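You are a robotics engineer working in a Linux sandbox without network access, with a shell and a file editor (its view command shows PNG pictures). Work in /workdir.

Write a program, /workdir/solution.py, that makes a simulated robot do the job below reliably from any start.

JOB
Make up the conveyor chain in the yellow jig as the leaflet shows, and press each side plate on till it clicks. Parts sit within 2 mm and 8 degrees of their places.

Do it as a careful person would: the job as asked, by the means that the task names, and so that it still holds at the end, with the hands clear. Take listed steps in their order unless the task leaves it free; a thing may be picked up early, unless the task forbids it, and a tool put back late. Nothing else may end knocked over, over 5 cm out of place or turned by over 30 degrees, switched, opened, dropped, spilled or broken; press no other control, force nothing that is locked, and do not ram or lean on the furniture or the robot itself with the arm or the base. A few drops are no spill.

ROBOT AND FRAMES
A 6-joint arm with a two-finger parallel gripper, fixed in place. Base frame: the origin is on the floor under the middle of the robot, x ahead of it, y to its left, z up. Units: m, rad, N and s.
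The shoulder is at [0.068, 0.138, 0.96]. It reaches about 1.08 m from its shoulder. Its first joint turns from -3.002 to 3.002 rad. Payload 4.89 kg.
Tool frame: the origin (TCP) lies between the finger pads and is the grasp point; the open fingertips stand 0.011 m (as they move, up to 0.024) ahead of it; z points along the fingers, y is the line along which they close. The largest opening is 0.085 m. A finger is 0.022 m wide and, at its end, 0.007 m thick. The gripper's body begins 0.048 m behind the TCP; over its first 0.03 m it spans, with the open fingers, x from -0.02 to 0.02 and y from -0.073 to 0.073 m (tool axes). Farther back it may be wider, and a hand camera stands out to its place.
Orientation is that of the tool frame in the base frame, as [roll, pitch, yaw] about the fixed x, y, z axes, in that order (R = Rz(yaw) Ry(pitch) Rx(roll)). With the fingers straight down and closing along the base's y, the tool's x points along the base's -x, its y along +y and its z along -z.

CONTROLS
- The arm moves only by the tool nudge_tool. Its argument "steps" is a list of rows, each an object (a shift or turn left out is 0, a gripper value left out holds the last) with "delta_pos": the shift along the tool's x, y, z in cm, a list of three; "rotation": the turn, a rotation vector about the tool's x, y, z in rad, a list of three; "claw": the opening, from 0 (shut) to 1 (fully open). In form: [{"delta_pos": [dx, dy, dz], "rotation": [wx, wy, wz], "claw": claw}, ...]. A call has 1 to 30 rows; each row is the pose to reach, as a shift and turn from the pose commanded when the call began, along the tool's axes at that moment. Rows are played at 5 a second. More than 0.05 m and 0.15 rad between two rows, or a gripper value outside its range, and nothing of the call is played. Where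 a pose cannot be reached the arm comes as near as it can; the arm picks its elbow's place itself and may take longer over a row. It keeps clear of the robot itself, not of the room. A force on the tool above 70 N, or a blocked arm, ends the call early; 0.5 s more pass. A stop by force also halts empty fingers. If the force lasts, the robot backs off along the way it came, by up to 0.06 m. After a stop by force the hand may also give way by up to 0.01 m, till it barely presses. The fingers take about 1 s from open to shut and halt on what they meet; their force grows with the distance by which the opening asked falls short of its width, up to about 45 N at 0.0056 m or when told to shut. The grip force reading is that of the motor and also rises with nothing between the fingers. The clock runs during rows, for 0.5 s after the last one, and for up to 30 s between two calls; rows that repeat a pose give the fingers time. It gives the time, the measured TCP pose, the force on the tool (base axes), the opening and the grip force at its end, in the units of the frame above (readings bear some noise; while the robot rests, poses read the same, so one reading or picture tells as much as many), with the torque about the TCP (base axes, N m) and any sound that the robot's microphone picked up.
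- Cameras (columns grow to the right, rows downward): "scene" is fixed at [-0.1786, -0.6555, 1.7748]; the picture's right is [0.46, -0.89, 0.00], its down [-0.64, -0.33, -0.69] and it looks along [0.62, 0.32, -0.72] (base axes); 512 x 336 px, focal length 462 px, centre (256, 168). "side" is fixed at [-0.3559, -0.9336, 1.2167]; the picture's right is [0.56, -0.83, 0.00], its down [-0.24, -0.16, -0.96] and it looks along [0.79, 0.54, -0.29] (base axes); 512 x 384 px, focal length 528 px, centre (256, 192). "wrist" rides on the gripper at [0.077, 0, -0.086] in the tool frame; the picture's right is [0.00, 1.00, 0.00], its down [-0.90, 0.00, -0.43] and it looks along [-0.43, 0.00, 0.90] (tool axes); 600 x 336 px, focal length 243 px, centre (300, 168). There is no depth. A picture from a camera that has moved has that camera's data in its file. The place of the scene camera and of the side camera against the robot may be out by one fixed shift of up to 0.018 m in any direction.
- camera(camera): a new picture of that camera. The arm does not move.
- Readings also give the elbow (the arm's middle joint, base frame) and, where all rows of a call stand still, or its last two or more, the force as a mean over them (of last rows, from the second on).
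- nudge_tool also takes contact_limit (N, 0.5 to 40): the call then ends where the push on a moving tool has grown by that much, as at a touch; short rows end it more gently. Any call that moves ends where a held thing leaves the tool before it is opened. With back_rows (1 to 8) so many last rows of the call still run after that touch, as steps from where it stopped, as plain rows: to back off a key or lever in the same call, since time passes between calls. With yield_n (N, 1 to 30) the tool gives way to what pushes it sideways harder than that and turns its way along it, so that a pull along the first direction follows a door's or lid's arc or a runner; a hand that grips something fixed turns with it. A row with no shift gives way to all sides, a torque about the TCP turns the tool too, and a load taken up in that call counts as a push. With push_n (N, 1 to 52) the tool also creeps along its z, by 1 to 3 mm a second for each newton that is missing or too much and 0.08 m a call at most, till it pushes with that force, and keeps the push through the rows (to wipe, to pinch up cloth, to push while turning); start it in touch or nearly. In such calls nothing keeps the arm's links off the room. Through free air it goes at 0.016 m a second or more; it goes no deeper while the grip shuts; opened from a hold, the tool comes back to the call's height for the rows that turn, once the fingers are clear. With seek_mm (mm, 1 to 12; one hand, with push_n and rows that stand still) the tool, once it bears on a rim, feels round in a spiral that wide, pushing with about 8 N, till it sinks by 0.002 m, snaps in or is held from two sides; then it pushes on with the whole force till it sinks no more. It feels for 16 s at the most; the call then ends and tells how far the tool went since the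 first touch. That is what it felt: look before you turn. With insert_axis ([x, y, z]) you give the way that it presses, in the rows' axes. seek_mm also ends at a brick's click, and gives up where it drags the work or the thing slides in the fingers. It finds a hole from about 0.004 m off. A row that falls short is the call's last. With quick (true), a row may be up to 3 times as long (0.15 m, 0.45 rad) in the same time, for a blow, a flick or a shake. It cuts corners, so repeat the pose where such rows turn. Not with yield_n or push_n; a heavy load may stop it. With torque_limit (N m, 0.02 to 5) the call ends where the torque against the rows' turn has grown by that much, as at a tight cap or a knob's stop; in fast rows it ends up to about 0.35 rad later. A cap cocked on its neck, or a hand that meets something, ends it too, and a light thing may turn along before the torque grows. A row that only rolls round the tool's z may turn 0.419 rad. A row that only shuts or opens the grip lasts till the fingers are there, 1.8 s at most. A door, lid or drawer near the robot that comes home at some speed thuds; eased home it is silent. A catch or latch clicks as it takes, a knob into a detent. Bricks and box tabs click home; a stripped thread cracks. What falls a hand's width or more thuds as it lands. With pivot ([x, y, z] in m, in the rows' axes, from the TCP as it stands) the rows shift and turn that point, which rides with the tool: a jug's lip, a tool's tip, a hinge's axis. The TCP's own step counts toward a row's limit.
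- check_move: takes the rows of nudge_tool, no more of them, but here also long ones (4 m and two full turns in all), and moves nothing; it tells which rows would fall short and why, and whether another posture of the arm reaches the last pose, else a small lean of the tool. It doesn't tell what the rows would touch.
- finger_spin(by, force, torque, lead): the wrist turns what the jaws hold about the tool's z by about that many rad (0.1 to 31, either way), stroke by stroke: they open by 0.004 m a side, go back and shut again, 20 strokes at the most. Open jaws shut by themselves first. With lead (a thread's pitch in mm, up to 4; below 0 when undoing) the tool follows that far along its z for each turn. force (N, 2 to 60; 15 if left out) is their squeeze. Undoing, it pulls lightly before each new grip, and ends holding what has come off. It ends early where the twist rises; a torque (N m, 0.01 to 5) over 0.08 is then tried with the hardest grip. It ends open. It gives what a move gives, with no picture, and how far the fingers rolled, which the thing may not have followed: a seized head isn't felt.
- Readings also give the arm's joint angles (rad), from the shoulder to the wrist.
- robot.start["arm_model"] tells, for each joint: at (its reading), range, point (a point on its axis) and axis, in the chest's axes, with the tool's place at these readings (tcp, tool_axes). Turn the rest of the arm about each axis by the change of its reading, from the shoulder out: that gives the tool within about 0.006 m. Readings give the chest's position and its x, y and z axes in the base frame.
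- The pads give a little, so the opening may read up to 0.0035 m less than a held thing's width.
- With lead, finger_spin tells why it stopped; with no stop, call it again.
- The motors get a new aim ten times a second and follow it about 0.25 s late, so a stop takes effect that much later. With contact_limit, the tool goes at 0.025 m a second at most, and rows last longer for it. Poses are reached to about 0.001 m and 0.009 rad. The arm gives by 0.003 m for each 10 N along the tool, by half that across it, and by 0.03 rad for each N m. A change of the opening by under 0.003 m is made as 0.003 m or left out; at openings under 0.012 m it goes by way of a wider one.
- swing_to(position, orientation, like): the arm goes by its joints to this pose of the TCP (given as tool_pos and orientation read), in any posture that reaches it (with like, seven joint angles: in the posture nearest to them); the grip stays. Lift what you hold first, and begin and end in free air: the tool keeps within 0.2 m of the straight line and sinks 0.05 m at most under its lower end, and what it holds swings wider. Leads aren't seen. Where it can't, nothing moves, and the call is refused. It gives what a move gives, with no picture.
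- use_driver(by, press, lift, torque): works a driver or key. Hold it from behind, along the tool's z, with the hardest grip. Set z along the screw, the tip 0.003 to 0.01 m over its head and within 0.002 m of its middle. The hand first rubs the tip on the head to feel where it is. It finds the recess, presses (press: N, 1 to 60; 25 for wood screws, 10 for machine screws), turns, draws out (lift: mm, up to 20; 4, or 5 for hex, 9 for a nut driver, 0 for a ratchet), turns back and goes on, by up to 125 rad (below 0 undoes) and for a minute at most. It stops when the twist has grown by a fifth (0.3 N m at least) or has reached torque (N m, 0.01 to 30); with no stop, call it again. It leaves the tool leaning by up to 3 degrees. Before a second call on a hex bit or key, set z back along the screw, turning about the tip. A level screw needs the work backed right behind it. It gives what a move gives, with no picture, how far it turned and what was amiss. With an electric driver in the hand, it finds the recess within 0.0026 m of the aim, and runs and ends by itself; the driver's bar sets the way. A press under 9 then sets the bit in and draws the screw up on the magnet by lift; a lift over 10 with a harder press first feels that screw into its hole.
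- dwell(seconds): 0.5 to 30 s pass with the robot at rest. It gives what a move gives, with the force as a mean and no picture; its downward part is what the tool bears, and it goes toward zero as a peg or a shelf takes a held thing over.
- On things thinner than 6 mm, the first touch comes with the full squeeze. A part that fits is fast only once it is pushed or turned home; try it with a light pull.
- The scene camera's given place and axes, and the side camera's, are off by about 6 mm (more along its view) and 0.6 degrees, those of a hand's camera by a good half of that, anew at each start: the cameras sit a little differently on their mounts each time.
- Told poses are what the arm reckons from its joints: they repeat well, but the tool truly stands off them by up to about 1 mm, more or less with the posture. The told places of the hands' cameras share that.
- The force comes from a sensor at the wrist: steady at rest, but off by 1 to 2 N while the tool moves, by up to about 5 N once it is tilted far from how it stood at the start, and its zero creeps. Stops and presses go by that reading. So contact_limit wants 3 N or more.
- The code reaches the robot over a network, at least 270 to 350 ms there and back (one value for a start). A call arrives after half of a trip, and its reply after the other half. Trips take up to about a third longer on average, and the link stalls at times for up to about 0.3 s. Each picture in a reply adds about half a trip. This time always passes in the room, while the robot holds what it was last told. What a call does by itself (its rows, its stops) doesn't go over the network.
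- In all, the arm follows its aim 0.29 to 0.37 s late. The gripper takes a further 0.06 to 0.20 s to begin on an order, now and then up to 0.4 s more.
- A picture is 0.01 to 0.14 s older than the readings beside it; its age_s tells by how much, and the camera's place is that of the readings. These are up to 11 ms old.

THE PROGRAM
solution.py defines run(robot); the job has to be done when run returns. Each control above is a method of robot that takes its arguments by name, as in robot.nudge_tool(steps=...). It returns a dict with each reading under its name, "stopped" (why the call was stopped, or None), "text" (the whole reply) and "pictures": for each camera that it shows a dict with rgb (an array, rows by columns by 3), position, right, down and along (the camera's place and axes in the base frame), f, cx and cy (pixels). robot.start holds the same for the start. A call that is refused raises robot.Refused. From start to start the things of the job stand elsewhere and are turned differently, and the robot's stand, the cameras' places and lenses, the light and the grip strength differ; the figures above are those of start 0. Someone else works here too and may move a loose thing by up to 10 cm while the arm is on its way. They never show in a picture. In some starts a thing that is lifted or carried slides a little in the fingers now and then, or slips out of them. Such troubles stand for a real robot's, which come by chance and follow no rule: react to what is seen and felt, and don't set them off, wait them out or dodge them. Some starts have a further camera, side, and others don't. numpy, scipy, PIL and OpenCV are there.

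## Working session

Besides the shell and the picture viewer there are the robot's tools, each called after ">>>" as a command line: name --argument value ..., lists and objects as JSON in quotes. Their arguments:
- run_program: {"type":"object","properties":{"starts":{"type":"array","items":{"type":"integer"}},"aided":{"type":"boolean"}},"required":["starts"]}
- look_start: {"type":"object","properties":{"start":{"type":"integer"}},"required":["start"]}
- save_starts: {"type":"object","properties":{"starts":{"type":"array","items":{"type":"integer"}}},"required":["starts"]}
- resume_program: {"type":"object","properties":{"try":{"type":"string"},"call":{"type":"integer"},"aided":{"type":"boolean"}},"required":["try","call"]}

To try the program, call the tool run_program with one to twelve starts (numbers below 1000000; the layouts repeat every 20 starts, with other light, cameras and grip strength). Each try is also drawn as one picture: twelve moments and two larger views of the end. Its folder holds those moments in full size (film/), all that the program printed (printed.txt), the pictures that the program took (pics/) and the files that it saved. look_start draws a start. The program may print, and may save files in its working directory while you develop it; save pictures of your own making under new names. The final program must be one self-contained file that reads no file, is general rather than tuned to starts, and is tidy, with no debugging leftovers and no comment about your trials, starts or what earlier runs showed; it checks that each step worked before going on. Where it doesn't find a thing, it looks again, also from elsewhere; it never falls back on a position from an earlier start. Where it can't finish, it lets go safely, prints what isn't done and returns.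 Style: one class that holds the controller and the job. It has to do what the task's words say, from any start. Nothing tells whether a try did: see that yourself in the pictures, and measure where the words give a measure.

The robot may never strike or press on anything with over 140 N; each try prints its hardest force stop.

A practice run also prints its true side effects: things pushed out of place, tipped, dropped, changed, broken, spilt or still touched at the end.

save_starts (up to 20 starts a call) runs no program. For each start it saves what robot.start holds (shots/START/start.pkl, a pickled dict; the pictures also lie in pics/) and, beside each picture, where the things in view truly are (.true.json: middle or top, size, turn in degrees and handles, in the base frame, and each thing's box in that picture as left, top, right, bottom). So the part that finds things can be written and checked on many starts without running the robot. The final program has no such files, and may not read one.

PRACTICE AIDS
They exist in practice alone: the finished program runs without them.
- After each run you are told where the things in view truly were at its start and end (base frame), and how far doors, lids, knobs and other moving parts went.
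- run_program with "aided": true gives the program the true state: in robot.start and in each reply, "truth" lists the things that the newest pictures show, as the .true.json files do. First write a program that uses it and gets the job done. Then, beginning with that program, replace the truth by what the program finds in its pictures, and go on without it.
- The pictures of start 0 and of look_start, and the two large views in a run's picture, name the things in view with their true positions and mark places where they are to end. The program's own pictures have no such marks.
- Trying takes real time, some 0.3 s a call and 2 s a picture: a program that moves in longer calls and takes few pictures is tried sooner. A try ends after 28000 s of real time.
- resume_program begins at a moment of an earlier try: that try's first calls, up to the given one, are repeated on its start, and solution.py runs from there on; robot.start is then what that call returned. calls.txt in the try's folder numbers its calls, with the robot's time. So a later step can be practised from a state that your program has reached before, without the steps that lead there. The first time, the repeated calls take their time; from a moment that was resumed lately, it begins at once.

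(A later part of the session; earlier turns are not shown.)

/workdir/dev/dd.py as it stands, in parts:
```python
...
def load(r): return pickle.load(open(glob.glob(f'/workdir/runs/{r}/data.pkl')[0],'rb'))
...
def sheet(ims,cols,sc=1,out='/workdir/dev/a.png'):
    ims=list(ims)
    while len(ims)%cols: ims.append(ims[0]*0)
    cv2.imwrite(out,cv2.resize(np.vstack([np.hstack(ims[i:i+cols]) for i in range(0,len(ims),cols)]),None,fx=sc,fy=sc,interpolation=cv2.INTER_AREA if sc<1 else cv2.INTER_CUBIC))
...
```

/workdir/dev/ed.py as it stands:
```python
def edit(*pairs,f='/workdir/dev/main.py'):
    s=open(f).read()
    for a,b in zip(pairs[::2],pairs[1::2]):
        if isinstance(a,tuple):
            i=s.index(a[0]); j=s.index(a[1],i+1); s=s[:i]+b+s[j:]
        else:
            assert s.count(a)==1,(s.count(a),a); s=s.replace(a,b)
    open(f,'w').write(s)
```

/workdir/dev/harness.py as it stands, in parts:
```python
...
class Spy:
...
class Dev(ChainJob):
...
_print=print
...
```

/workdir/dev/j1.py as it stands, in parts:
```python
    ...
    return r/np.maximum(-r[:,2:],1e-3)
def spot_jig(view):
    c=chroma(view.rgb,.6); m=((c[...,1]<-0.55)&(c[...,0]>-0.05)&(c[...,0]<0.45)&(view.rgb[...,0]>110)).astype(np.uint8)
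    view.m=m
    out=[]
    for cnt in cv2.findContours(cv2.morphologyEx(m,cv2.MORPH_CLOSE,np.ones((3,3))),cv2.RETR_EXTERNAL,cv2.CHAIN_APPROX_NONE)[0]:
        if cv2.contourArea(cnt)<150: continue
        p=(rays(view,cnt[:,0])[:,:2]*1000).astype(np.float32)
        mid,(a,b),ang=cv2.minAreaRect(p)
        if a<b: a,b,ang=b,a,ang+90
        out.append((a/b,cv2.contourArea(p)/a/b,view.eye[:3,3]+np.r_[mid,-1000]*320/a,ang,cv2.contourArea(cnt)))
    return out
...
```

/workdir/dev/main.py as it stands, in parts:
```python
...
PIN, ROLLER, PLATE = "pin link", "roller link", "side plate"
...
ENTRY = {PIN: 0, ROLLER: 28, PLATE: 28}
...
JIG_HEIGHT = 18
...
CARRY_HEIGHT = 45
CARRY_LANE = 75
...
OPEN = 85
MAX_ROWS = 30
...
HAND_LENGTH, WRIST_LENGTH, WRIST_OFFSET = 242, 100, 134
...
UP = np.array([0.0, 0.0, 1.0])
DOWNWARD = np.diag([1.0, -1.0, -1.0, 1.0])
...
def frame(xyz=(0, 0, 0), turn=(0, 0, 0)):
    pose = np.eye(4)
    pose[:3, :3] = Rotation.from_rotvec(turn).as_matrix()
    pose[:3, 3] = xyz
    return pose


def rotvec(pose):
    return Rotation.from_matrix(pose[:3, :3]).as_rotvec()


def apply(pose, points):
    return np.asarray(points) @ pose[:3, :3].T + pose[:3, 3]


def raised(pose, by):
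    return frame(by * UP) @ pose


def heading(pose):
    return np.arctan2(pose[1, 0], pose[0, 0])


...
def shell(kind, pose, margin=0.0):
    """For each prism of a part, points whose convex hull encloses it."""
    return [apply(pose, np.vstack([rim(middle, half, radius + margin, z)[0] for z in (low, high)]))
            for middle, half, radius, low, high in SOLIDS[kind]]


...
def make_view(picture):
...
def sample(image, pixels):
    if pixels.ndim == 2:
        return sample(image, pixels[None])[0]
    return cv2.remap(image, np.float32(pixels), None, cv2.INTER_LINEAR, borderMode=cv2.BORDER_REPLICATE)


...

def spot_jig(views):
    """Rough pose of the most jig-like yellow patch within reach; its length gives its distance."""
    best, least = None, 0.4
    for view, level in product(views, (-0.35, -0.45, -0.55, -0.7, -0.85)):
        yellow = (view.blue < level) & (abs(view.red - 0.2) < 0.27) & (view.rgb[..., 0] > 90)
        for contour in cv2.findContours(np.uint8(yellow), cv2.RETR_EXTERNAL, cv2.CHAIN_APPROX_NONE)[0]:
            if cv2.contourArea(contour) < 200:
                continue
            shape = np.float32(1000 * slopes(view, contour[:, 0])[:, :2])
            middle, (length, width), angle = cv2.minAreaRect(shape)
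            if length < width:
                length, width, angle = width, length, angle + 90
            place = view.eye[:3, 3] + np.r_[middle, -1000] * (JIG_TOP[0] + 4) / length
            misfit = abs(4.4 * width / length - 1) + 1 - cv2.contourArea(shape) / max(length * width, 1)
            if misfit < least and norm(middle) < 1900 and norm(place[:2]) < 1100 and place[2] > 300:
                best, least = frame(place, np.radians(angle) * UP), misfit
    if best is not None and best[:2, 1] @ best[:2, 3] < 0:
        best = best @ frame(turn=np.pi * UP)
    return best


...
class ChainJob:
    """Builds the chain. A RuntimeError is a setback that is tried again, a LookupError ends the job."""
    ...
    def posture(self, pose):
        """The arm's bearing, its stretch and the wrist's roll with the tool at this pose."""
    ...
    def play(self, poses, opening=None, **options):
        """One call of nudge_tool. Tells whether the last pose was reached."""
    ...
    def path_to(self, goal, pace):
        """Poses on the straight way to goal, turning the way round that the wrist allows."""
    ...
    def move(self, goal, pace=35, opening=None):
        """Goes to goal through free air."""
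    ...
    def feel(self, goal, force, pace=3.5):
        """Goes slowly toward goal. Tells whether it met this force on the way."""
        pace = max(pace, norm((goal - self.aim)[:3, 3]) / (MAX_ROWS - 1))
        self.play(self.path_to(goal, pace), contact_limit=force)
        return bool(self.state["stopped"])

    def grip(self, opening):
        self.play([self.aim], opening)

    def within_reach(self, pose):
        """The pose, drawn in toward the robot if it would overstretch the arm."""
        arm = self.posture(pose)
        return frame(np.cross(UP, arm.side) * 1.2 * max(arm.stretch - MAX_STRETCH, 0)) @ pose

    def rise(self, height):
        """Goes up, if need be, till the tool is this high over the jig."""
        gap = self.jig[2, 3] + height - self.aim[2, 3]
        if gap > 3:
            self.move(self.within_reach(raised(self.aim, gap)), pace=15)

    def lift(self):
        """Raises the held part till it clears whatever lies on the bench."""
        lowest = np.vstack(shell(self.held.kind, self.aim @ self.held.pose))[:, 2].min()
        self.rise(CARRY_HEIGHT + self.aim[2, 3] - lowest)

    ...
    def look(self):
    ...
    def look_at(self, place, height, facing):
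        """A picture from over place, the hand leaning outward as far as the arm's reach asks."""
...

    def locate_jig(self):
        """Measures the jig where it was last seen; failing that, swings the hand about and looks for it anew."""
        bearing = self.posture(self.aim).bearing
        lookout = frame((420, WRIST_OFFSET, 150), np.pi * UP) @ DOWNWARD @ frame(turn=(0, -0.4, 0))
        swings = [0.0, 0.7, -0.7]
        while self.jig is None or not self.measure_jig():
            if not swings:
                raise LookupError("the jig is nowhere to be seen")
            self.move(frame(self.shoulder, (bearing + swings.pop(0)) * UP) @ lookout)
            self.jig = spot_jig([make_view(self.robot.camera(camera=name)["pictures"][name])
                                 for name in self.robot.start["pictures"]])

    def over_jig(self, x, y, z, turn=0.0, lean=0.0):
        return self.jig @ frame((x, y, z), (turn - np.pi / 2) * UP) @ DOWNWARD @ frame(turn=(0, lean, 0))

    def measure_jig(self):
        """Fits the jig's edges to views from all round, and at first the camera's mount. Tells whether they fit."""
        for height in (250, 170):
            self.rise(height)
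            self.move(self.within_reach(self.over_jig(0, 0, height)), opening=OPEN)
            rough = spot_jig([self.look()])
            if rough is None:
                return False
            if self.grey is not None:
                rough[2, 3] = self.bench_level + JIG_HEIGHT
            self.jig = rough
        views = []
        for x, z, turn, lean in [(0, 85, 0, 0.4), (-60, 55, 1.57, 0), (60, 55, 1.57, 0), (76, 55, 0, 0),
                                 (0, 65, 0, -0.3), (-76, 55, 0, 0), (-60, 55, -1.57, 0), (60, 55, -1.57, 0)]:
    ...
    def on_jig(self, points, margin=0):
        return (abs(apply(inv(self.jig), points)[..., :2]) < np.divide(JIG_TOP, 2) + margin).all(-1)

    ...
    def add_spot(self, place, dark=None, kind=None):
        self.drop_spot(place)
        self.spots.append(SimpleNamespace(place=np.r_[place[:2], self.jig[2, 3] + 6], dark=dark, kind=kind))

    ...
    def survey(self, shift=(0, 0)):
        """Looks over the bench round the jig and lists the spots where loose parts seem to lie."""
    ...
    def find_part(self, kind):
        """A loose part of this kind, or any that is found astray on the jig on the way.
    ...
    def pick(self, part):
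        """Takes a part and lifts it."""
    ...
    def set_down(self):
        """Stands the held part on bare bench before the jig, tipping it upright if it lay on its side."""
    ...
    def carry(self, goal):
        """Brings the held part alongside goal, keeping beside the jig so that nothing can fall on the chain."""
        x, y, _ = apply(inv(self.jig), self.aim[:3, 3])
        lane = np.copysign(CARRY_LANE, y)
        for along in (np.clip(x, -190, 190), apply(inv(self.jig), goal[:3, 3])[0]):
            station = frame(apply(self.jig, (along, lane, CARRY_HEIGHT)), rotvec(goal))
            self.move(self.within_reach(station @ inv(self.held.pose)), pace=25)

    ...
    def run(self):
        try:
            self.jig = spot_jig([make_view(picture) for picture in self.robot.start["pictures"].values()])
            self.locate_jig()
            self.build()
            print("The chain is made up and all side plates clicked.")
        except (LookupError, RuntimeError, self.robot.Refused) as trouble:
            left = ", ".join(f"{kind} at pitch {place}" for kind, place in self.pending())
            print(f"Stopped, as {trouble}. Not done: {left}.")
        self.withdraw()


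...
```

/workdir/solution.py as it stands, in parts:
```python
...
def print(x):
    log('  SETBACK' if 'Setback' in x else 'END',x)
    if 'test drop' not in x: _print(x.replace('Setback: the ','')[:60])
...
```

```bash
cd /workdir && sed 's/  */ /g' runs/017_start50/dbg.txt | cut -c1-285; sed 's/  */ /g' runs/017_start40/dbg.txt | cut -c1-175 | grep -v -e 'contact_limit' -e 'pick check' -e 'insert True' -e 'sits' | sed -n '/DONE pin link 2/,$p' | head -56
```

```text
 short 2.50 [-1.96 0.64 7.56 0.81 1.15 2.02] []
 short 3.70 [-1.73 -0.51 6.49 0.58 1.2 1.5 ] []
 short 4.90 [-1.66 -0.45 6.46 0.58 1.2 1.5 ] []
 short 6.10 [-1.66 -0.45 6.46 0.58 1.2 1.5 ] []
END Stopped, as the arm stopped short. Not done: pin link at pitch -2, pin link at pitch 0, pin link at pitch 2, roller link at pitch -3, roller link at pitch -1, roller link at pitch 1, roller link at pitch 3, side plate at pitch -2, side plate at pitch 0, side plate at pitch 2.
DONE pin link 2 301.10
 inspect 56 [344. 17.] NONE
 inspect 58 [412. -46.] roller link [418.1 -43.4 -17.9 0. -0. -93.8] q 0.72 ev 63.38 br 0.37 TRUE rol d=[-0.24 -0.06 0.5 ] yaw-0.1 tilt0
 grasp w 18 aside 0 lean 0.00 bite 8 roll 0.36 stretch 514.91
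 call 337.20 {} row 1: the held thing left the tool; the commanded pose is now t None [-0.1, 0.4, 0.4] 
 SETBACK Setback: the roller link slipped out of the fingers.
 inspect 61 [186. -75.] NONE
survey 9 [(102, -71, 'd'), (247, 57, ''), (-321, -154, 'd'), (-362, 5, 'd'), (247, -28, ''), (337, -37, 'd'), (248, -113, ''), (-251, -113, ''), (-261, -29, '')]
 inspect 72 [-321. -155.] roller link [-319.5 -156.8 -5.8 -0. 0. 179.5] q 0.77 ev 69.74 br 0.45 TRUE rol d=[-0.18 -0.4 0.33] yaw0.5 tilt0
 grasp w 18 aside 0 lean 0.00 bite 8 roll 0.85 stretch 678.63
 held 74 True [-0.36 -0.02 0. 0. -0. 0.19] open 17.70 TRUE rol d=[-0.25 0.17 -0.28] yaw-0.2 tilt0
DONE roller link -3 419.20
 inspect 78 [102. -71.] roller link [ 106.8 -80.1 -7.5 5.9 -124.6 -126.1] q 0.65 ev 81.52 br 0.37 TRUE rol d=[-0.23 0.5 -0.45] yaw0.5 tilt90
 grasp w 19 aside 0 lean 0.00 bite 3 roll 1.56 stretch 500.19
 call 439.60 {} row 5: the held thing left the tool; the commanded pose is now t None [-0.1, 1.2, 0.2] 
 SETBACK Setback: the roller link slipped out of the fingers.
 inspect 81 [107. -80.] roller link [ 103.4 -59.7 -7.1 -11.3 124. -122.2] q 0.65 ev 79.61 br 0.27 TRUE rol d=[-0.62 -0.31 -0.04] yaw-0.1 tilt90
 grasp w 60 aside 0 lean 70.00 bite 8 roll 0.09 stretch 415.10
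 SETDOWN
 inspect 84 [ 1. -110.] roller link [ 1. -110.3 -18.5 0. 0. -73.3] q 0.78 ev 70.69 br 0.40 
 grasp w 18 aside 0 lean 0.00 bite 8 roll 0.03 stretch 505.35
 held 86 True [ 1.21 0.03 -0. 0. 0. 0.26] open 17.70 TRUE rol d=[-0.78 -0.48 -1.43] yaw0.0 tilt180
DONE roller link -1 517.80
 inspect 90 [-363. 5.] roller link [-360. 3.6 -6.1 -0. 0. -173.2] q 0.73 ev 64.41 br 0.33 TRUE rol d=[-0.24 -0.46 0.69] yaw0.3 tilt0
 grasp w 60 aside 0 lean -10.00 bite 8 roll -0.53 stretch 783.33
 SETDOWN
 inspect 93 [ -0. -110.] roller link [ -0.4 -110.3 -17.9 -0. -0. -74.8] q 0.76 ev 68.36 br 0.42 TRUE rol d=[-0.24 -0. 0.49] yaw-0.1 tilt0
 grasp w 18 aside 0 lean 0.00 bite 8 roll -0.00 stretch 506.01
 DROP 2
 SETBACK Setback: test drop.
rough [ 728.43 -261.26 757.93 -0. -0. -135.06]
True jig [ 728.46 -261.39 757.93 -0. -0. -135.08] lens [-2.49 -0.69 -2.25 -0.18 -0.11 0.2 ] 0.06 -0.20 1.00 [([0.728, -0.262, 0.757], -135.0)]
 inspect 108 [38. -7.] NONE
 REVIEW struck 0
 inspect 116 [338. -38.] roller link [337.9 -38. -6.6 -0. 0. 175.8] q 0.65 ev 50.44 br 0.36 TRUE rol d=[-0.27 0.3 1.16] yaw-0.7 tilt0
 grasp w 18 aside 0 lean 0.00 bite 8 roll -1.35 stretch 509.86
 held 118 True [-0.38 -0.05 0.4 0.1 1.55 -0.01] open 18.10 TRUE rol d=[ 0.76 -0.09 -0. ] yaw0.1 tilt0
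 short 687.90 [ 0.13 -0.08 2.9 0.16 -0.23 -0.07] []
DONE roller link 1 695.90
 inspect 122 [248. -29.] side plate [ 250. -30. 6.4 -0. 0. -180. ] q 0.94 ev 56.01 br 1.22 TRUE sid d=[-0.44 -0.03 0.17] yaw0.0 tilt0
 inspect 124 [ 249. -114.] side plate [ 250.2 -114.7 6.5 -0. 0. -179.9] q 0.94 ev 56.05 br 1.44 TRUE sid d=[-0.35 0.15 0.11] yaw-0.0 tilt0
 inspect 126 [248. 58.] side plate [ 249.9 55.4 6.2 -0. 0. -179.9] q 0.92 ev 53.85 br 1.20 TRUE sid d=[-0.41 0.47 0.34] yaw-0.1 tilt0
 inspect 128 [-262. -29.] NONE
 inspect 130 [-252. -114.] NONE
survey 6 [(247, 57, ''), (46, -90, 'd'), (247, -28, ''), (248, -114, ''), (-252, -113, ''), (-262, -29, '')]
 inspect 141 [ 47. -90.] roller link [ 48.8 -90.3 -18.6 0. 0. 171.6] q 0.79 ev 74.15 br 0.38 TRUE rol d=[-0.17 0.05 1.19] yaw0.5 tilt0
 grasp w 18 aside 0 lean 0.00 bite 8 roll 1.24 stretch 502.97
 DROP 1
 SETBACK Setback: test drop.
 call 802.60 {} thud, thud [0.5, 0.7, -0.5] 
 inspect 144 [114. -75.] NONE
survey 5 [(247, 57, ''), (247, -29, ''), (248, -113, ''), (-252, -113, ''), (-262, -29, '')]
 inspect 155 [ 249. -114.] side plate [ 250.2 -114.8 6.7 -0. 0. -179.9] q 0.94 ev 55.79 br 1.43 TRUE sid d=[-0.36 0. -0.15] yaw0.0 tilt0
 inspect 157 [248. -29.] side plate [ 250.1 -29.8 6.5 -0. 0. -179.9] q 0.92 ev 54.41 br 1.21 TRUE sid d=[-0.3 0.19 0.09] yaw-0.0 tilt0
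 inspect 159 [248. 57.] side plate [ 250. 55.2 6.7 -0. 0. -179.9] q 0.90 ev 52.47 br 1.20 TRUE sid d=[-0.29 0.28 -0.14] yaw-0.0 tilt0
 inspect 161 [-262. -29.] NONE
```

```bash
cd /workdir && cat dev/main.py > solution.py && cat >> solution.py <<'E'
def run(robot):
    s=ChainJob(robot); s.jig=spot_jig([make_view(p) for p in robot.start["pictures"].values()])
    print(s.jig[:3,3],heading(s.jig),s.aim[:3,3],vars(s.posture(s.aim)),robot.start['joint angles'], s.posture(s.over_jig(0,0,250)).stretch)
    try: s.rise(250); print('rose'); s.move(s.within_reach(s.over_jig(0,0,250)))
    except RuntimeError as e: print(s.state['text'])
E
```

```text
(no output)
```

>>> run_program --starts '[50]' --aided true

```text
start 50: the program crashed; ended at 0 s after 0 calls; force stops 0; side effects: none; picture: runs/018_start50/film.png
truly, at the start (base frame, m): chain jig middle [0.403, 0.728, 0.757], turned -45.0 degrees; pin link middle [0.129, 0.82, 0.775], turned -52.0 degrees; pin link middle [0.196, 0.872, 0.775], turned -52.0 degrees; pin link middle [0.263, 0.924, 0.775], turned -52.0 degrees; roller link middle [0.204, 0.67, 0.75], turned -98.0 degrees; roller link middle [0.174, 0.975, 0.762], turned -52.0 degrees; roller link middle [0.471, 0.386, 0.75], turned -174.0 degrees; roller link middle [0.658, 0.495, 0.762], turned -45.0 degrees; side plate middle [0.498, 0.47, 0.766], turned -45.0 degrees; side plate middle [0.559, 0.53, 0.766], turned -45.0 degrees; side plate middle [0.619, 0.591, 0.766], turned -45.0 degrees; parts board middle [0.59, 0.499, 0.752], turned -45.0 degrees
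truly, at the end (base frame, m): chain jig middle [0.403, 0.728, 0.757], turned -45.0 degrees; pin link middle [0.129, 0.82, 0.775], turned -52.0 degrees; pin link middle [0.196, 0.872, 0.775], turned -52.0 degrees; pin link middle [0.263, 0.924, 0.775], turned -52.0 degrees; roller link middle [0.204, 0.67, 0.75], turned -98.0 degrees; roller link middle [0.174, 0.975, 0.762], turned -52.0 degrees; roller link middle [0.471, 0.386, 0.75], turned -174.0 degrees; roller link middle [0.658, 0.495, 0.762], turned -45.0 degrees; side plate middle [0.498, 0.47, 0.766], turned -45.0 degrees; side plate middle [0.559, 0.53, 0.766], turned -45.0 degrees; side plate middle [0.619, 0.591, 0.766], turned -45.0 degrees; parts board middle [0.59, 0.499, 0.752], turned -45.0 degrees
Traceback (most recent call last):
  File "solution.py", line 1000, in run
    print(s.jig[:3,3],heading(s.jig),s.aim[:3,3],vars(s.posture(s.aim)),robot.start['joint angles'], s.posture(s.over_jig(0,0,250)).stretch)
          ~~~~~^^^^^^
TypeError: 'NoneType' object is not subscriptable
```

>>> save_starts --starts '[50,51,54,55,56,57,58,59,60,61,62,63,64,65,66,67,68,69,70,90]'

```text
shots/50: start.pkl, pics/000_scene.true.json, pics/000_wrist.true.json, pics/000_side.true.json
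shots/51: start.pkl, pics/000_scene.true.json, pics/000_wrist.true.json, pics/000_side.true.json
shots/54: start.pkl, pics/000_scene.true.json, pics/000_wrist.true.json, pics/000_side.true.json
shots/55: start.pkl, pics/000_scene.true.json, pics/000_wrist.true.json, pics/000_side.true.json
shots/56: start.pkl, pics/000_scene.true.json, pics/000_wrist.true.json, pics/000_side.true.json
shots/57: start.pkl, pics/000_scene.true.json, pics/000_wrist.true.json, pics/000_side.true.json
shots/58: start.pkl, pics/000_scene.true.json, pics/000_wrist.true.json, pics/000_side.true.json
shots/59: start.pkl, pics/000_scene.true.json, pics/000_wrist.true.json, pics/000_side.true.json
shots/60: start.pkl, pics/000_scene.true.json, pics/000_wrist.true.json, pics/000_side.true.json
shots/61: start.pkl, pics/000_scene.true.json, pics/000_wrist.true.json, pics/000_side.true.json
shots/62: start.pkl, pics/000_scene.true.json, pics/000_wrist.true.json, pics/000_side.true.json
shots/63: start.pkl, pics/000_scene.true.json, pics/000_wrist.true.json, pics/000_side.true.json
shots/64: start.pkl, pics/000_scene.true.json, pics/000_wrist.true.json, pics/000_side.true.json
shots/65: start.pkl, pics/000_scene.true.json, pics/000_wrist.true.json, pics/000_side.true.json
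shots/66: start.pkl, pics/000_scene.true.json, pics/000_wrist.true.json, pics/000_side.true.json
shots/67: start.pkl, pics/000_scene.true.json, pics/000_wrist.true.json, pics/000_side.true.json
shots/68: start.pkl, pics/000_scene.true.json, pics/000_wrist.true.json, pics/000_side.true.json
shots/69: start.pkl, pics/000_scene.true.json, pics/000_wrist.true.json, pics/000_side.true.json
shots/70: start.pkl, pics/000_scene.true.json, pics/000_wrist.true.json, pics/000_side.true.json
shots/90: start.pkl, pics/000_scene.true.json, pics/000_wrist.true.json, pics/000_side.true.json
```

```bash
cd /workdir/dev && cat > t6.py <<'E'
from dd import *
import json,os
for s in sorted(map(int,os.listdir('../shots'))):
    st=pickle.load(open(f'../shots/{s}/start.pkl','rb')); T=[]
    for f in glob.glob(f'../shots/{s}/pics/*.true.json'):
        j=json.load(open(f)); j=j if isinstance(j,list) else next(v for v in j.values() if isinstance(v,list)); T+=[t for t in j if t['name']=='chain jig']
    J=spot_jig([make_view(p) for p in st['pictures'].values()])
    e=None if J is None or not T else (J[:3,3]-np.array(T[0]['centre'])*1000).round()
    if e is None or norm(e)>45: print(s,e,list(st['pictures']),st['tool_pos'],bool(T))
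print(len(os.listdir('../shots')))
E
python t6.py; python -c "
from dd import *
st=pickle.load(open('../shots/50/start.pkl','rb')); print(st['joint angles'],st['tool_pos'],st['chest position'],st['arm_model']['range']); sheet([cv2.resize(p['rgb'][...,::-1],(600,380)) for p in st['pictures'].values()],2)"
```

```text
1 [ 46. -20.  32.] ['scene', 'wrist', 'side'] [0.5595, 0.0315, 1.0654] True
50 None ['scene', 'wrist', 'side'] [0.3824, 0.4147, 1.0007] True
56 [-51. -29.  16.] ['scene', 'wrist', 'side'] [0.4159, -0.1553, 1.0575] True
62 [ 33. -33.  22.] ['scene', 'wrist', 'side'] [0.465, 0.0032, 1.0081] True
90 [  -7. -118.   45.] ['scene', 'wrist', 'side'] [0.4541, 0.4196, 1.0278] True
40
[0.651, 0.098, 0.0, 1.838, 1.937, 1.571, 0.651] [0.3824, 0.4147, 1.0007] [0.0, 0.0, 0.9601] [[-2.96706, 2.96706], [-1.65806, 1.95477], [0.0, 0.0], [0.03491, 2.86234], [-1.15192, 4.76475], [-2.96706, 2.96706], [-3.05433, 3.05433]]
```

View /workdir/dev/a.png

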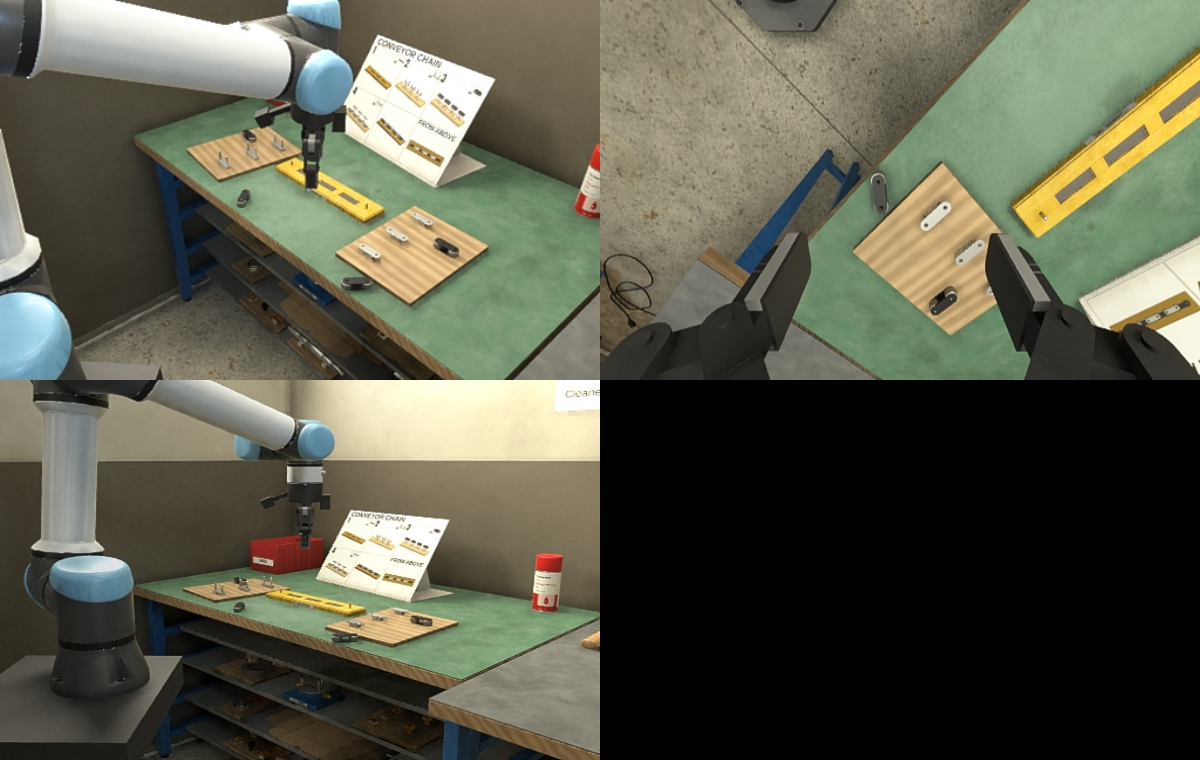

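```bash
cd /workdir/dev && cat > e6.py <<'E'
from ed import edit
edit(
('def spot_jig(','            shape = np.float32(1000'),
'''def spot_jig(view):
    """Rough pose of the most jig-like yellow patch that shows in full; its length gives its distance."""
    best, least = None, 0.4
    for level in (-0.35, -0.45, -0.55, -0.7, -0.85):
        yellow = (view.blue < level) & (abs(view.red - 0.2) < 0.27) & (view.rgb[..., 0] > 90)
        for contour in cv2.findContours(np.uint8(yellow), cv2.RETR_EXTERNAL, cv2.CHAIN_APPROX_NONE)[0]:
            if cv2.contourArea(contour) < 200 or not sample(view.clear, contour[:, 0]).all():
                continue
''',
'misfit < least and norm(middle) < 1900 and norm(place[:2]) < 1100 and place[2] > 300','misfit < least and norm(middle) < 1900 and norm(place[:2]) < 1100 and place[2] > 500',
('    def locate_jig(','    def over_jig('),
'''    def locate_jig(self):
        """Measures the jig where it was last seen; failing that, looks about for it from high up."""
        bearing = self.posture(self.aim).bearing
        lookouts = list(product((0, 0.5, -0.5), (-0.3, -0.5, 0)))
        while self.jig is None or not self.measure_jig():
            if not lookouts:
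                raise LookupError("the jig is nowhere to be seen")
            swing, lean = lookouts.pop(0)
            self.move(frame(self.shoulder, (bearing + swing) * UP) @ frame((480, WRIST_OFFSET, 160), np.pi * UP)
                      @ DOWNWARD @ frame(turn=(0, lean, 0)))
            self.jig = spot_jig(self.look())

''',
'spot_jig([self.look()])','spot_jig(self.look())',
'''            self.jig = spot_jig([make_view(picture) for picture in self.robot.start["pictures"].values()])
''','')
E
python e6.py; cd ..; cat dev/main.py > solution.py && cat >> solution.py <<'E'
def run(robot):
    np.set_printoptions(precision=1,suppress=True)
    s=ChainJob(robot); bearing=s.posture(s.aim).bearing
    for swing,lean,r in [(0,-.4,420)]+list(product((0, 0.5, -0.5), (-0.3, -0.5, 0),[480])):
        try: s.move(frame(s.shoulder, (bearing + swing) * UP) @ frame((r, WRIST_OFFSET, 150 if r==420 else 160), np.pi * UP)@ DOWNWARD @ frame(turn=(0, lean, 0)))
        except RuntimeError as e: print(s.state['text'][150:] if r==420 else 'short')
        J=spot_jig(s.look()); print(swing,lean,J is not None and J[:3,3])
E
```

```text
(no output)
```

>>> run_program --starts '[50]' --aided true

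```text
start 50: the program ran to its end; ended at 29 s after 23 calls; force stops 0; side effects: none; picture: runs/020_start50/film.png
truly, at the start (base frame, m): chain jig middle [0.403, 0.728, 0.757], turned -45.0 degrees; pin link middle [0.129, 0.82, 0.775], turned -52.0 degrees; pin link middle [0.196, 0.872, 0.775], turned -52.0 degrees; pin link middle [0.263, 0.924, 0.775], turned -52.0 degrees; roller link middle [0.204, 0.67, 0.75], turned -98.0 degrees; roller link middle [0.174, 0.975, 0.762], turned -52.0 degrees; roller link middle [0.471, 0.386, 0.75], turned -174.0 degrees; roller link middle [0.658, 0.495, 0.762], turned -45.0 degrees; side plate middle [0.498, 0.47, 0.766], turned -45.0 degrees; side plate middle [0.559, 0.53, 0.766], turned -45.0 degrees; side plate middle [0.619, 0.591, 0.766], turned -45.0 degrees; parts board middle [0.59, 0.499, 0.752], turned -45.0 degrees
truly, at the end (base frame, m): chain jig middle [0.403, 0.728, 0.757], turned -45.0 degrees; pin link middle [0.129, 0.82, 0.775], turned -52.0 degrees; pin link middle [0.196, 0.872, 0.775], turned -52.0 degrees; pin link middle [0.263, 0.924, 0.775], turned -52.0 degrees; roller link middle [0.204, 0.67, 0.75], turned -98.0 degrees; roller link middle [0.174, 0.975, 0.762], turned -52.0 degrees; roller link middle [0.471, 0.386, 0.75], turned -174.0 degrees; roller link middle [0.658, 0.495, 0.762], turned -45.0 degrees; side plate middle [0.498, 0.47, 0.766], turned -45.0 degrees; side plate middle [0.559, 0.53, 0.766], turned -45.0 degrees; side plate middle [0.619, 0.591, 0.766], turned -45.0 degrees

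opening: 0.0852
gripper_force: 0.1
joint angles: [0.661, -0.342, 0.0, 2.087, 2.122, 1.588, 0.044]
elbow: [-0.0569, -0.0822, 1.36]
out of reach, approached as far as the arm can: row 1 (row 1: the arm would meet the robot's body; short by 0.007 m and 0.035 rad)
joints allow a turn about the tool's z of: [2.967, -2.967]
chest position: [0.0, 0.0, 0.9601]
chest axes: [[1.0, 0.0, 0.0], [0.0, 1.0, 0.0], [0.0, 0.0, 1.0]]
0 -0.4 [399.3 723.2 756.9]
0 -0.3 [400.2 725.7 754.9]
0 -0.5 [399.9 728.6 751.8]
0 0 False
0.5 -0.3 [406.3 728.  748.5]
0.5 -0.5 [405.1 726.8 749.1]
0.5 0 False
-0.5 -0.3 False
-0.5 -0.5 False
-0.5 0 False
```

```bash
cd /workdir/dev && cat > e7.py <<'E'
from ed import edit
edit(
('    def move(','    def feel('),
'''    def move(self, goal, pace=35, opening=None, roughly=False):
        """Goes to goal through free air; roughly, as near as the arm comes will do."""
        for _ in range(4):
            path = self.path_to(goal, pace)
            if self.play(path[:MAX_ROWS], opening) and len(path) <= MAX_ROWS:
                return
            if self.state["stopped"]:
                raise RuntimeError("the arm met something on its way")
        if not roughly:
            raise RuntimeError("the arm stopped short")

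''',
'''        self.move(pose, opening=OPEN)
        return self.look()''','''        self.move(pose, opening=OPEN, roughly=True)
        return self.look()''',
'@ DOWNWARD @ frame(turn=(0, lean, 0)))\n            self.jig','@ DOWNWARD @ frame(turn=(0, lean, 0)), roughly=True)\n            self.jig',
'self.move(self.within_reach(self.over_jig(0, 0, height)), opening=OPEN)','self.move(self.within_reach(self.over_jig(0, 0, height)), opening=OPEN, roughly=True)',
'self.move(self.within_reach(raised(self.aim, gap)), pace=15)','self.move(self.within_reach(raised(self.aim, gap)), pace=15, roughly=height > 100)',
)
E
python e7.py; cd ..; cat dev/main.py dev/harness.py > solution.py; cat >> solution.py <<'E'
def run(robot):
    s=Dev(Spy(robot)); s.locate_jig(); s.survey(); res={}
    try:
      for n in range(40):
        h=[20,35,48,63][n%4]
        for _ in range(8):
            try:
                if s.held: s.set_down()
                s.pick(s.find_part(ROLLER))
                if s.held.square:
                    P=s.jig@frame((0,-100,h-18)); P=min((P,P@frame(turn=np.pi*UP)),key=lambda p:abs(s.posture(p@inv(s.held.pose)).roll))
                    s.move(raised(P,63-h)@inv(s.held.pose)); s.move(P@frame(turn=(np.random.uniform(-.2,.2),np.random.uniform(-.1,.1),0))@inv(s.held.pose)); break
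            except RuntimeError as e: pass
        s.held=None; s.grip(28); s.look_at(P[:3,3],215,heading(s.jig)-np.pi/2)
        T=[(norm((np.array(t['centre'])*1000-P[:3,3])[:2]),t['tilt'],t['centre']) for t in s.robot.truth if t['name']==ROLLER]
        if T: d,tl,c=min(T); res.setdefault(h,[]).append((round(d),tl)); s.add_spot(np.array(c)*1000,kind=ROLLER)
    except LookupError: pass
    for h in res: _print(h,res[h])
E
```

```text
(no output)
```

>>> run_program --starts '[48]' --aided true

```text
start 48: the program ran to its end; ended at 2539 s after 1310 calls; force stops 0; side effects: ch rollers1 on the floor; picture: runs/021_start48/film.png
truly, at the start (base frame, m): chain jig middle [0.403, 0.375, 0.757], turned -45.0 degrees; pin link middle [0.153, 0.474, 0.775], turned -41.0 degrees; pin link middle [0.209, 0.538, 0.775], turned -41.0 degrees; pin link middle [0.265, 0.601, 0.775], turned -41.0 degrees; roller link middle [0.122, 0.442, 0.762], turned -54.0 degrees; roller link middle [0.167, 0.634, 0.762], turned -41.0 degrees; roller link middle [0.64, 0.288, 0.756], turned 6.0 degrees; roller link middle [0.659, 0.117, 0.762], turned -45.0 degrees; side plate middle [0.5, 0.092, 0.766], turned -45.0 degrees; side plate middle [0.56, 0.152, 0.766], turned -45.0 degrees; side plate middle [0.62, 0.213, 0.766], turned -45.0 degrees; parts board middle [0.175, 0.567, 0.75], turned -41.0 degrees
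truly, at the end (base frame, m): chain jig middle [0.403, 0.375, 0.757], turned -45.0 degrees; pin link middle [0.153, 0.474, 0.775], turned -41.0 degrees; pin link middle [0.209, 0.538, 0.775], turned -41.0 degrees; pin link middle [0.265, 0.602, 0.775], turned -41.0 degrees; roller link middle [0.404, 0.16, 0.751], turned -173.0 degrees; roller link middle [-0.086, 0.546, 0.01], turned -80.0 degrees; roller link middle [0.354, 0.303, 0.75], turned 33.0 degrees; roller link middle [0.289, 0.286, 0.75], turned 102.0 degrees; side plate middle [0.5, 0.092, 0.766], turned -45.0 degrees; side plate middle [0.56, 0.152, 0.766], turned -45.0 degrees; side plate middle [0.62, 0.213, 0.766], turned -45.0 degrees; parts board middle [0.175, 0.567, 0.75], turned -41.0 degrees; parts board middle [0.592, 0.12, 0.752], turned -45.0 degrees; chain leaflet middle [0.619, 0.605, 0.873], turned -46.0 degrees
20 [(2, 0), (14, 0), (1, 0), (0, 4), (3, 176), (1, 3), (1, 177), (19, 180)]
35 [(20, 0), (5, 90), (2, 0), (1, 0), (3, 0), (1, 4), (7, 169), (1, 176), (1, 176), (22, 0)]
48 [(70, 180), (11, 90), (1, 0), (2, 0), (9, 90), (2, 177), (6, 176), (1, 174), (40, 180)]
63 [(25, 0), (94, 180), (1, 0), (6, 180), (7, 0), (5, 177), (15, 180), (3, 176), (22, 0)]
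```

```bash
cd /workdir/dev && cat > e8.py <<'E'
from ed import edit
edit(
'CARRY_HEIGHT = 45\n','OVER_PARTS, OVER_PINS = 23, 42\n',
', roughly=height > 100)',', roughly=True)',
('    def lift(','    # ---- looking'),'',
'''        self.emptied.append(part.pose[:3, 3])
        self.lift()
''','''        self.emptied.append(part.pose[:3, 3])

    def hovering(self, pose, height):
        """The tool's pose over this one at which the held part's lowest point is this high over the jig."""
        lowest = np.vstack(shell(self.held.kind, pose @ self.held.pose))[:, 2].min()
        return self.within_reach(raised(pose, self.jig[2, 3] + height - lowest))

    def convey(self, pose):
        """Lifts the held part and takes it over pose, no higher than need be in case it slips."""
        past_pins = self.held.kind == PIN or self.on_jig(np.linspace(self.aim[:3, 3], pose[:3, 3]), 35).any()
        height = OVER_PINS if past_pins else OVER_PARTS
        lifted = self.hovering(self.aim, height)
        if lifted[2, 3] > self.aim[2, 3] + 2:
            self.move(lifted, pace=15)
        self.move(self.hovering(pose, height), pace=25)
''',
'"""Takes a part and lifts it."""','"""Grips a part, once a last look shows that it is still there."""',
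'''            self.lift()
            self.move(raised(pose, JIG_HEIGHT + CARRY_HEIGHT + 10), pace=25)
''','''            self.convey(pose)
''',
('    def carry(','        if not self.remeasure_held'),
'''    def carry(self, goal):
        """Brings the held part over goal along the jig's side, so that it cannot fall on the chain on the way."""
        x, y, _ = apply(inv(self.jig), self.aim[:3, 3])
        for along in (np.clip(x, -200, 200), apply(inv(self.jig), goal[:3, 3])[0]):
            station = apply(self.jig, (along, np.copysign(CARRY_LANE, y), 0))
            self.convey(frame(station, rotvec(goal)) @ inv(self.held.pose))

    def insert(self, goal, seek):
        """Lowers the held part to goal, feeling for the way in if it catches. Tells whether it got there."""
        self.move(self.hovering(goal @ inv(self.held.pose), OVER_PINS), pace=20)
''',
'self.feel(raised(level, ENTRY[self.held.kind] + 4) @ inv(self.held.pose), 8)','self.feel(self.hovering(goal @ inv(self.held.pose), ENTRY[self.held.kind] + 4), 8)',
'Brings the held part over goal along the jig\'s side, so that it cannot fall on the chain on the way.','Brings the held part abreast of goal along the jig\'s side, where it cannot fall on the chain.',
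'''                spot = min(candidates, key=doubt)
''','''                spot = min(candidates, key=doubt)
                if not shift and not spot.kind and spot.dark != (kind == ROLLER):
                    break
''',
)
E
python e8.py; grep -n "CARRY_HEIGHT\|lift()" main.py
cd ..; cat dev/main.py dev/harness.py > solution.py; sed -i "s/push_n': (\\\\d+)\\\\} None snap/push_n': (\\\\d+)\\\\} snap/" dev/rep.py; grep -o 'push_n.*snap")' dev/rep.py
```

```text
push_n': (\d+)\} snap")
```

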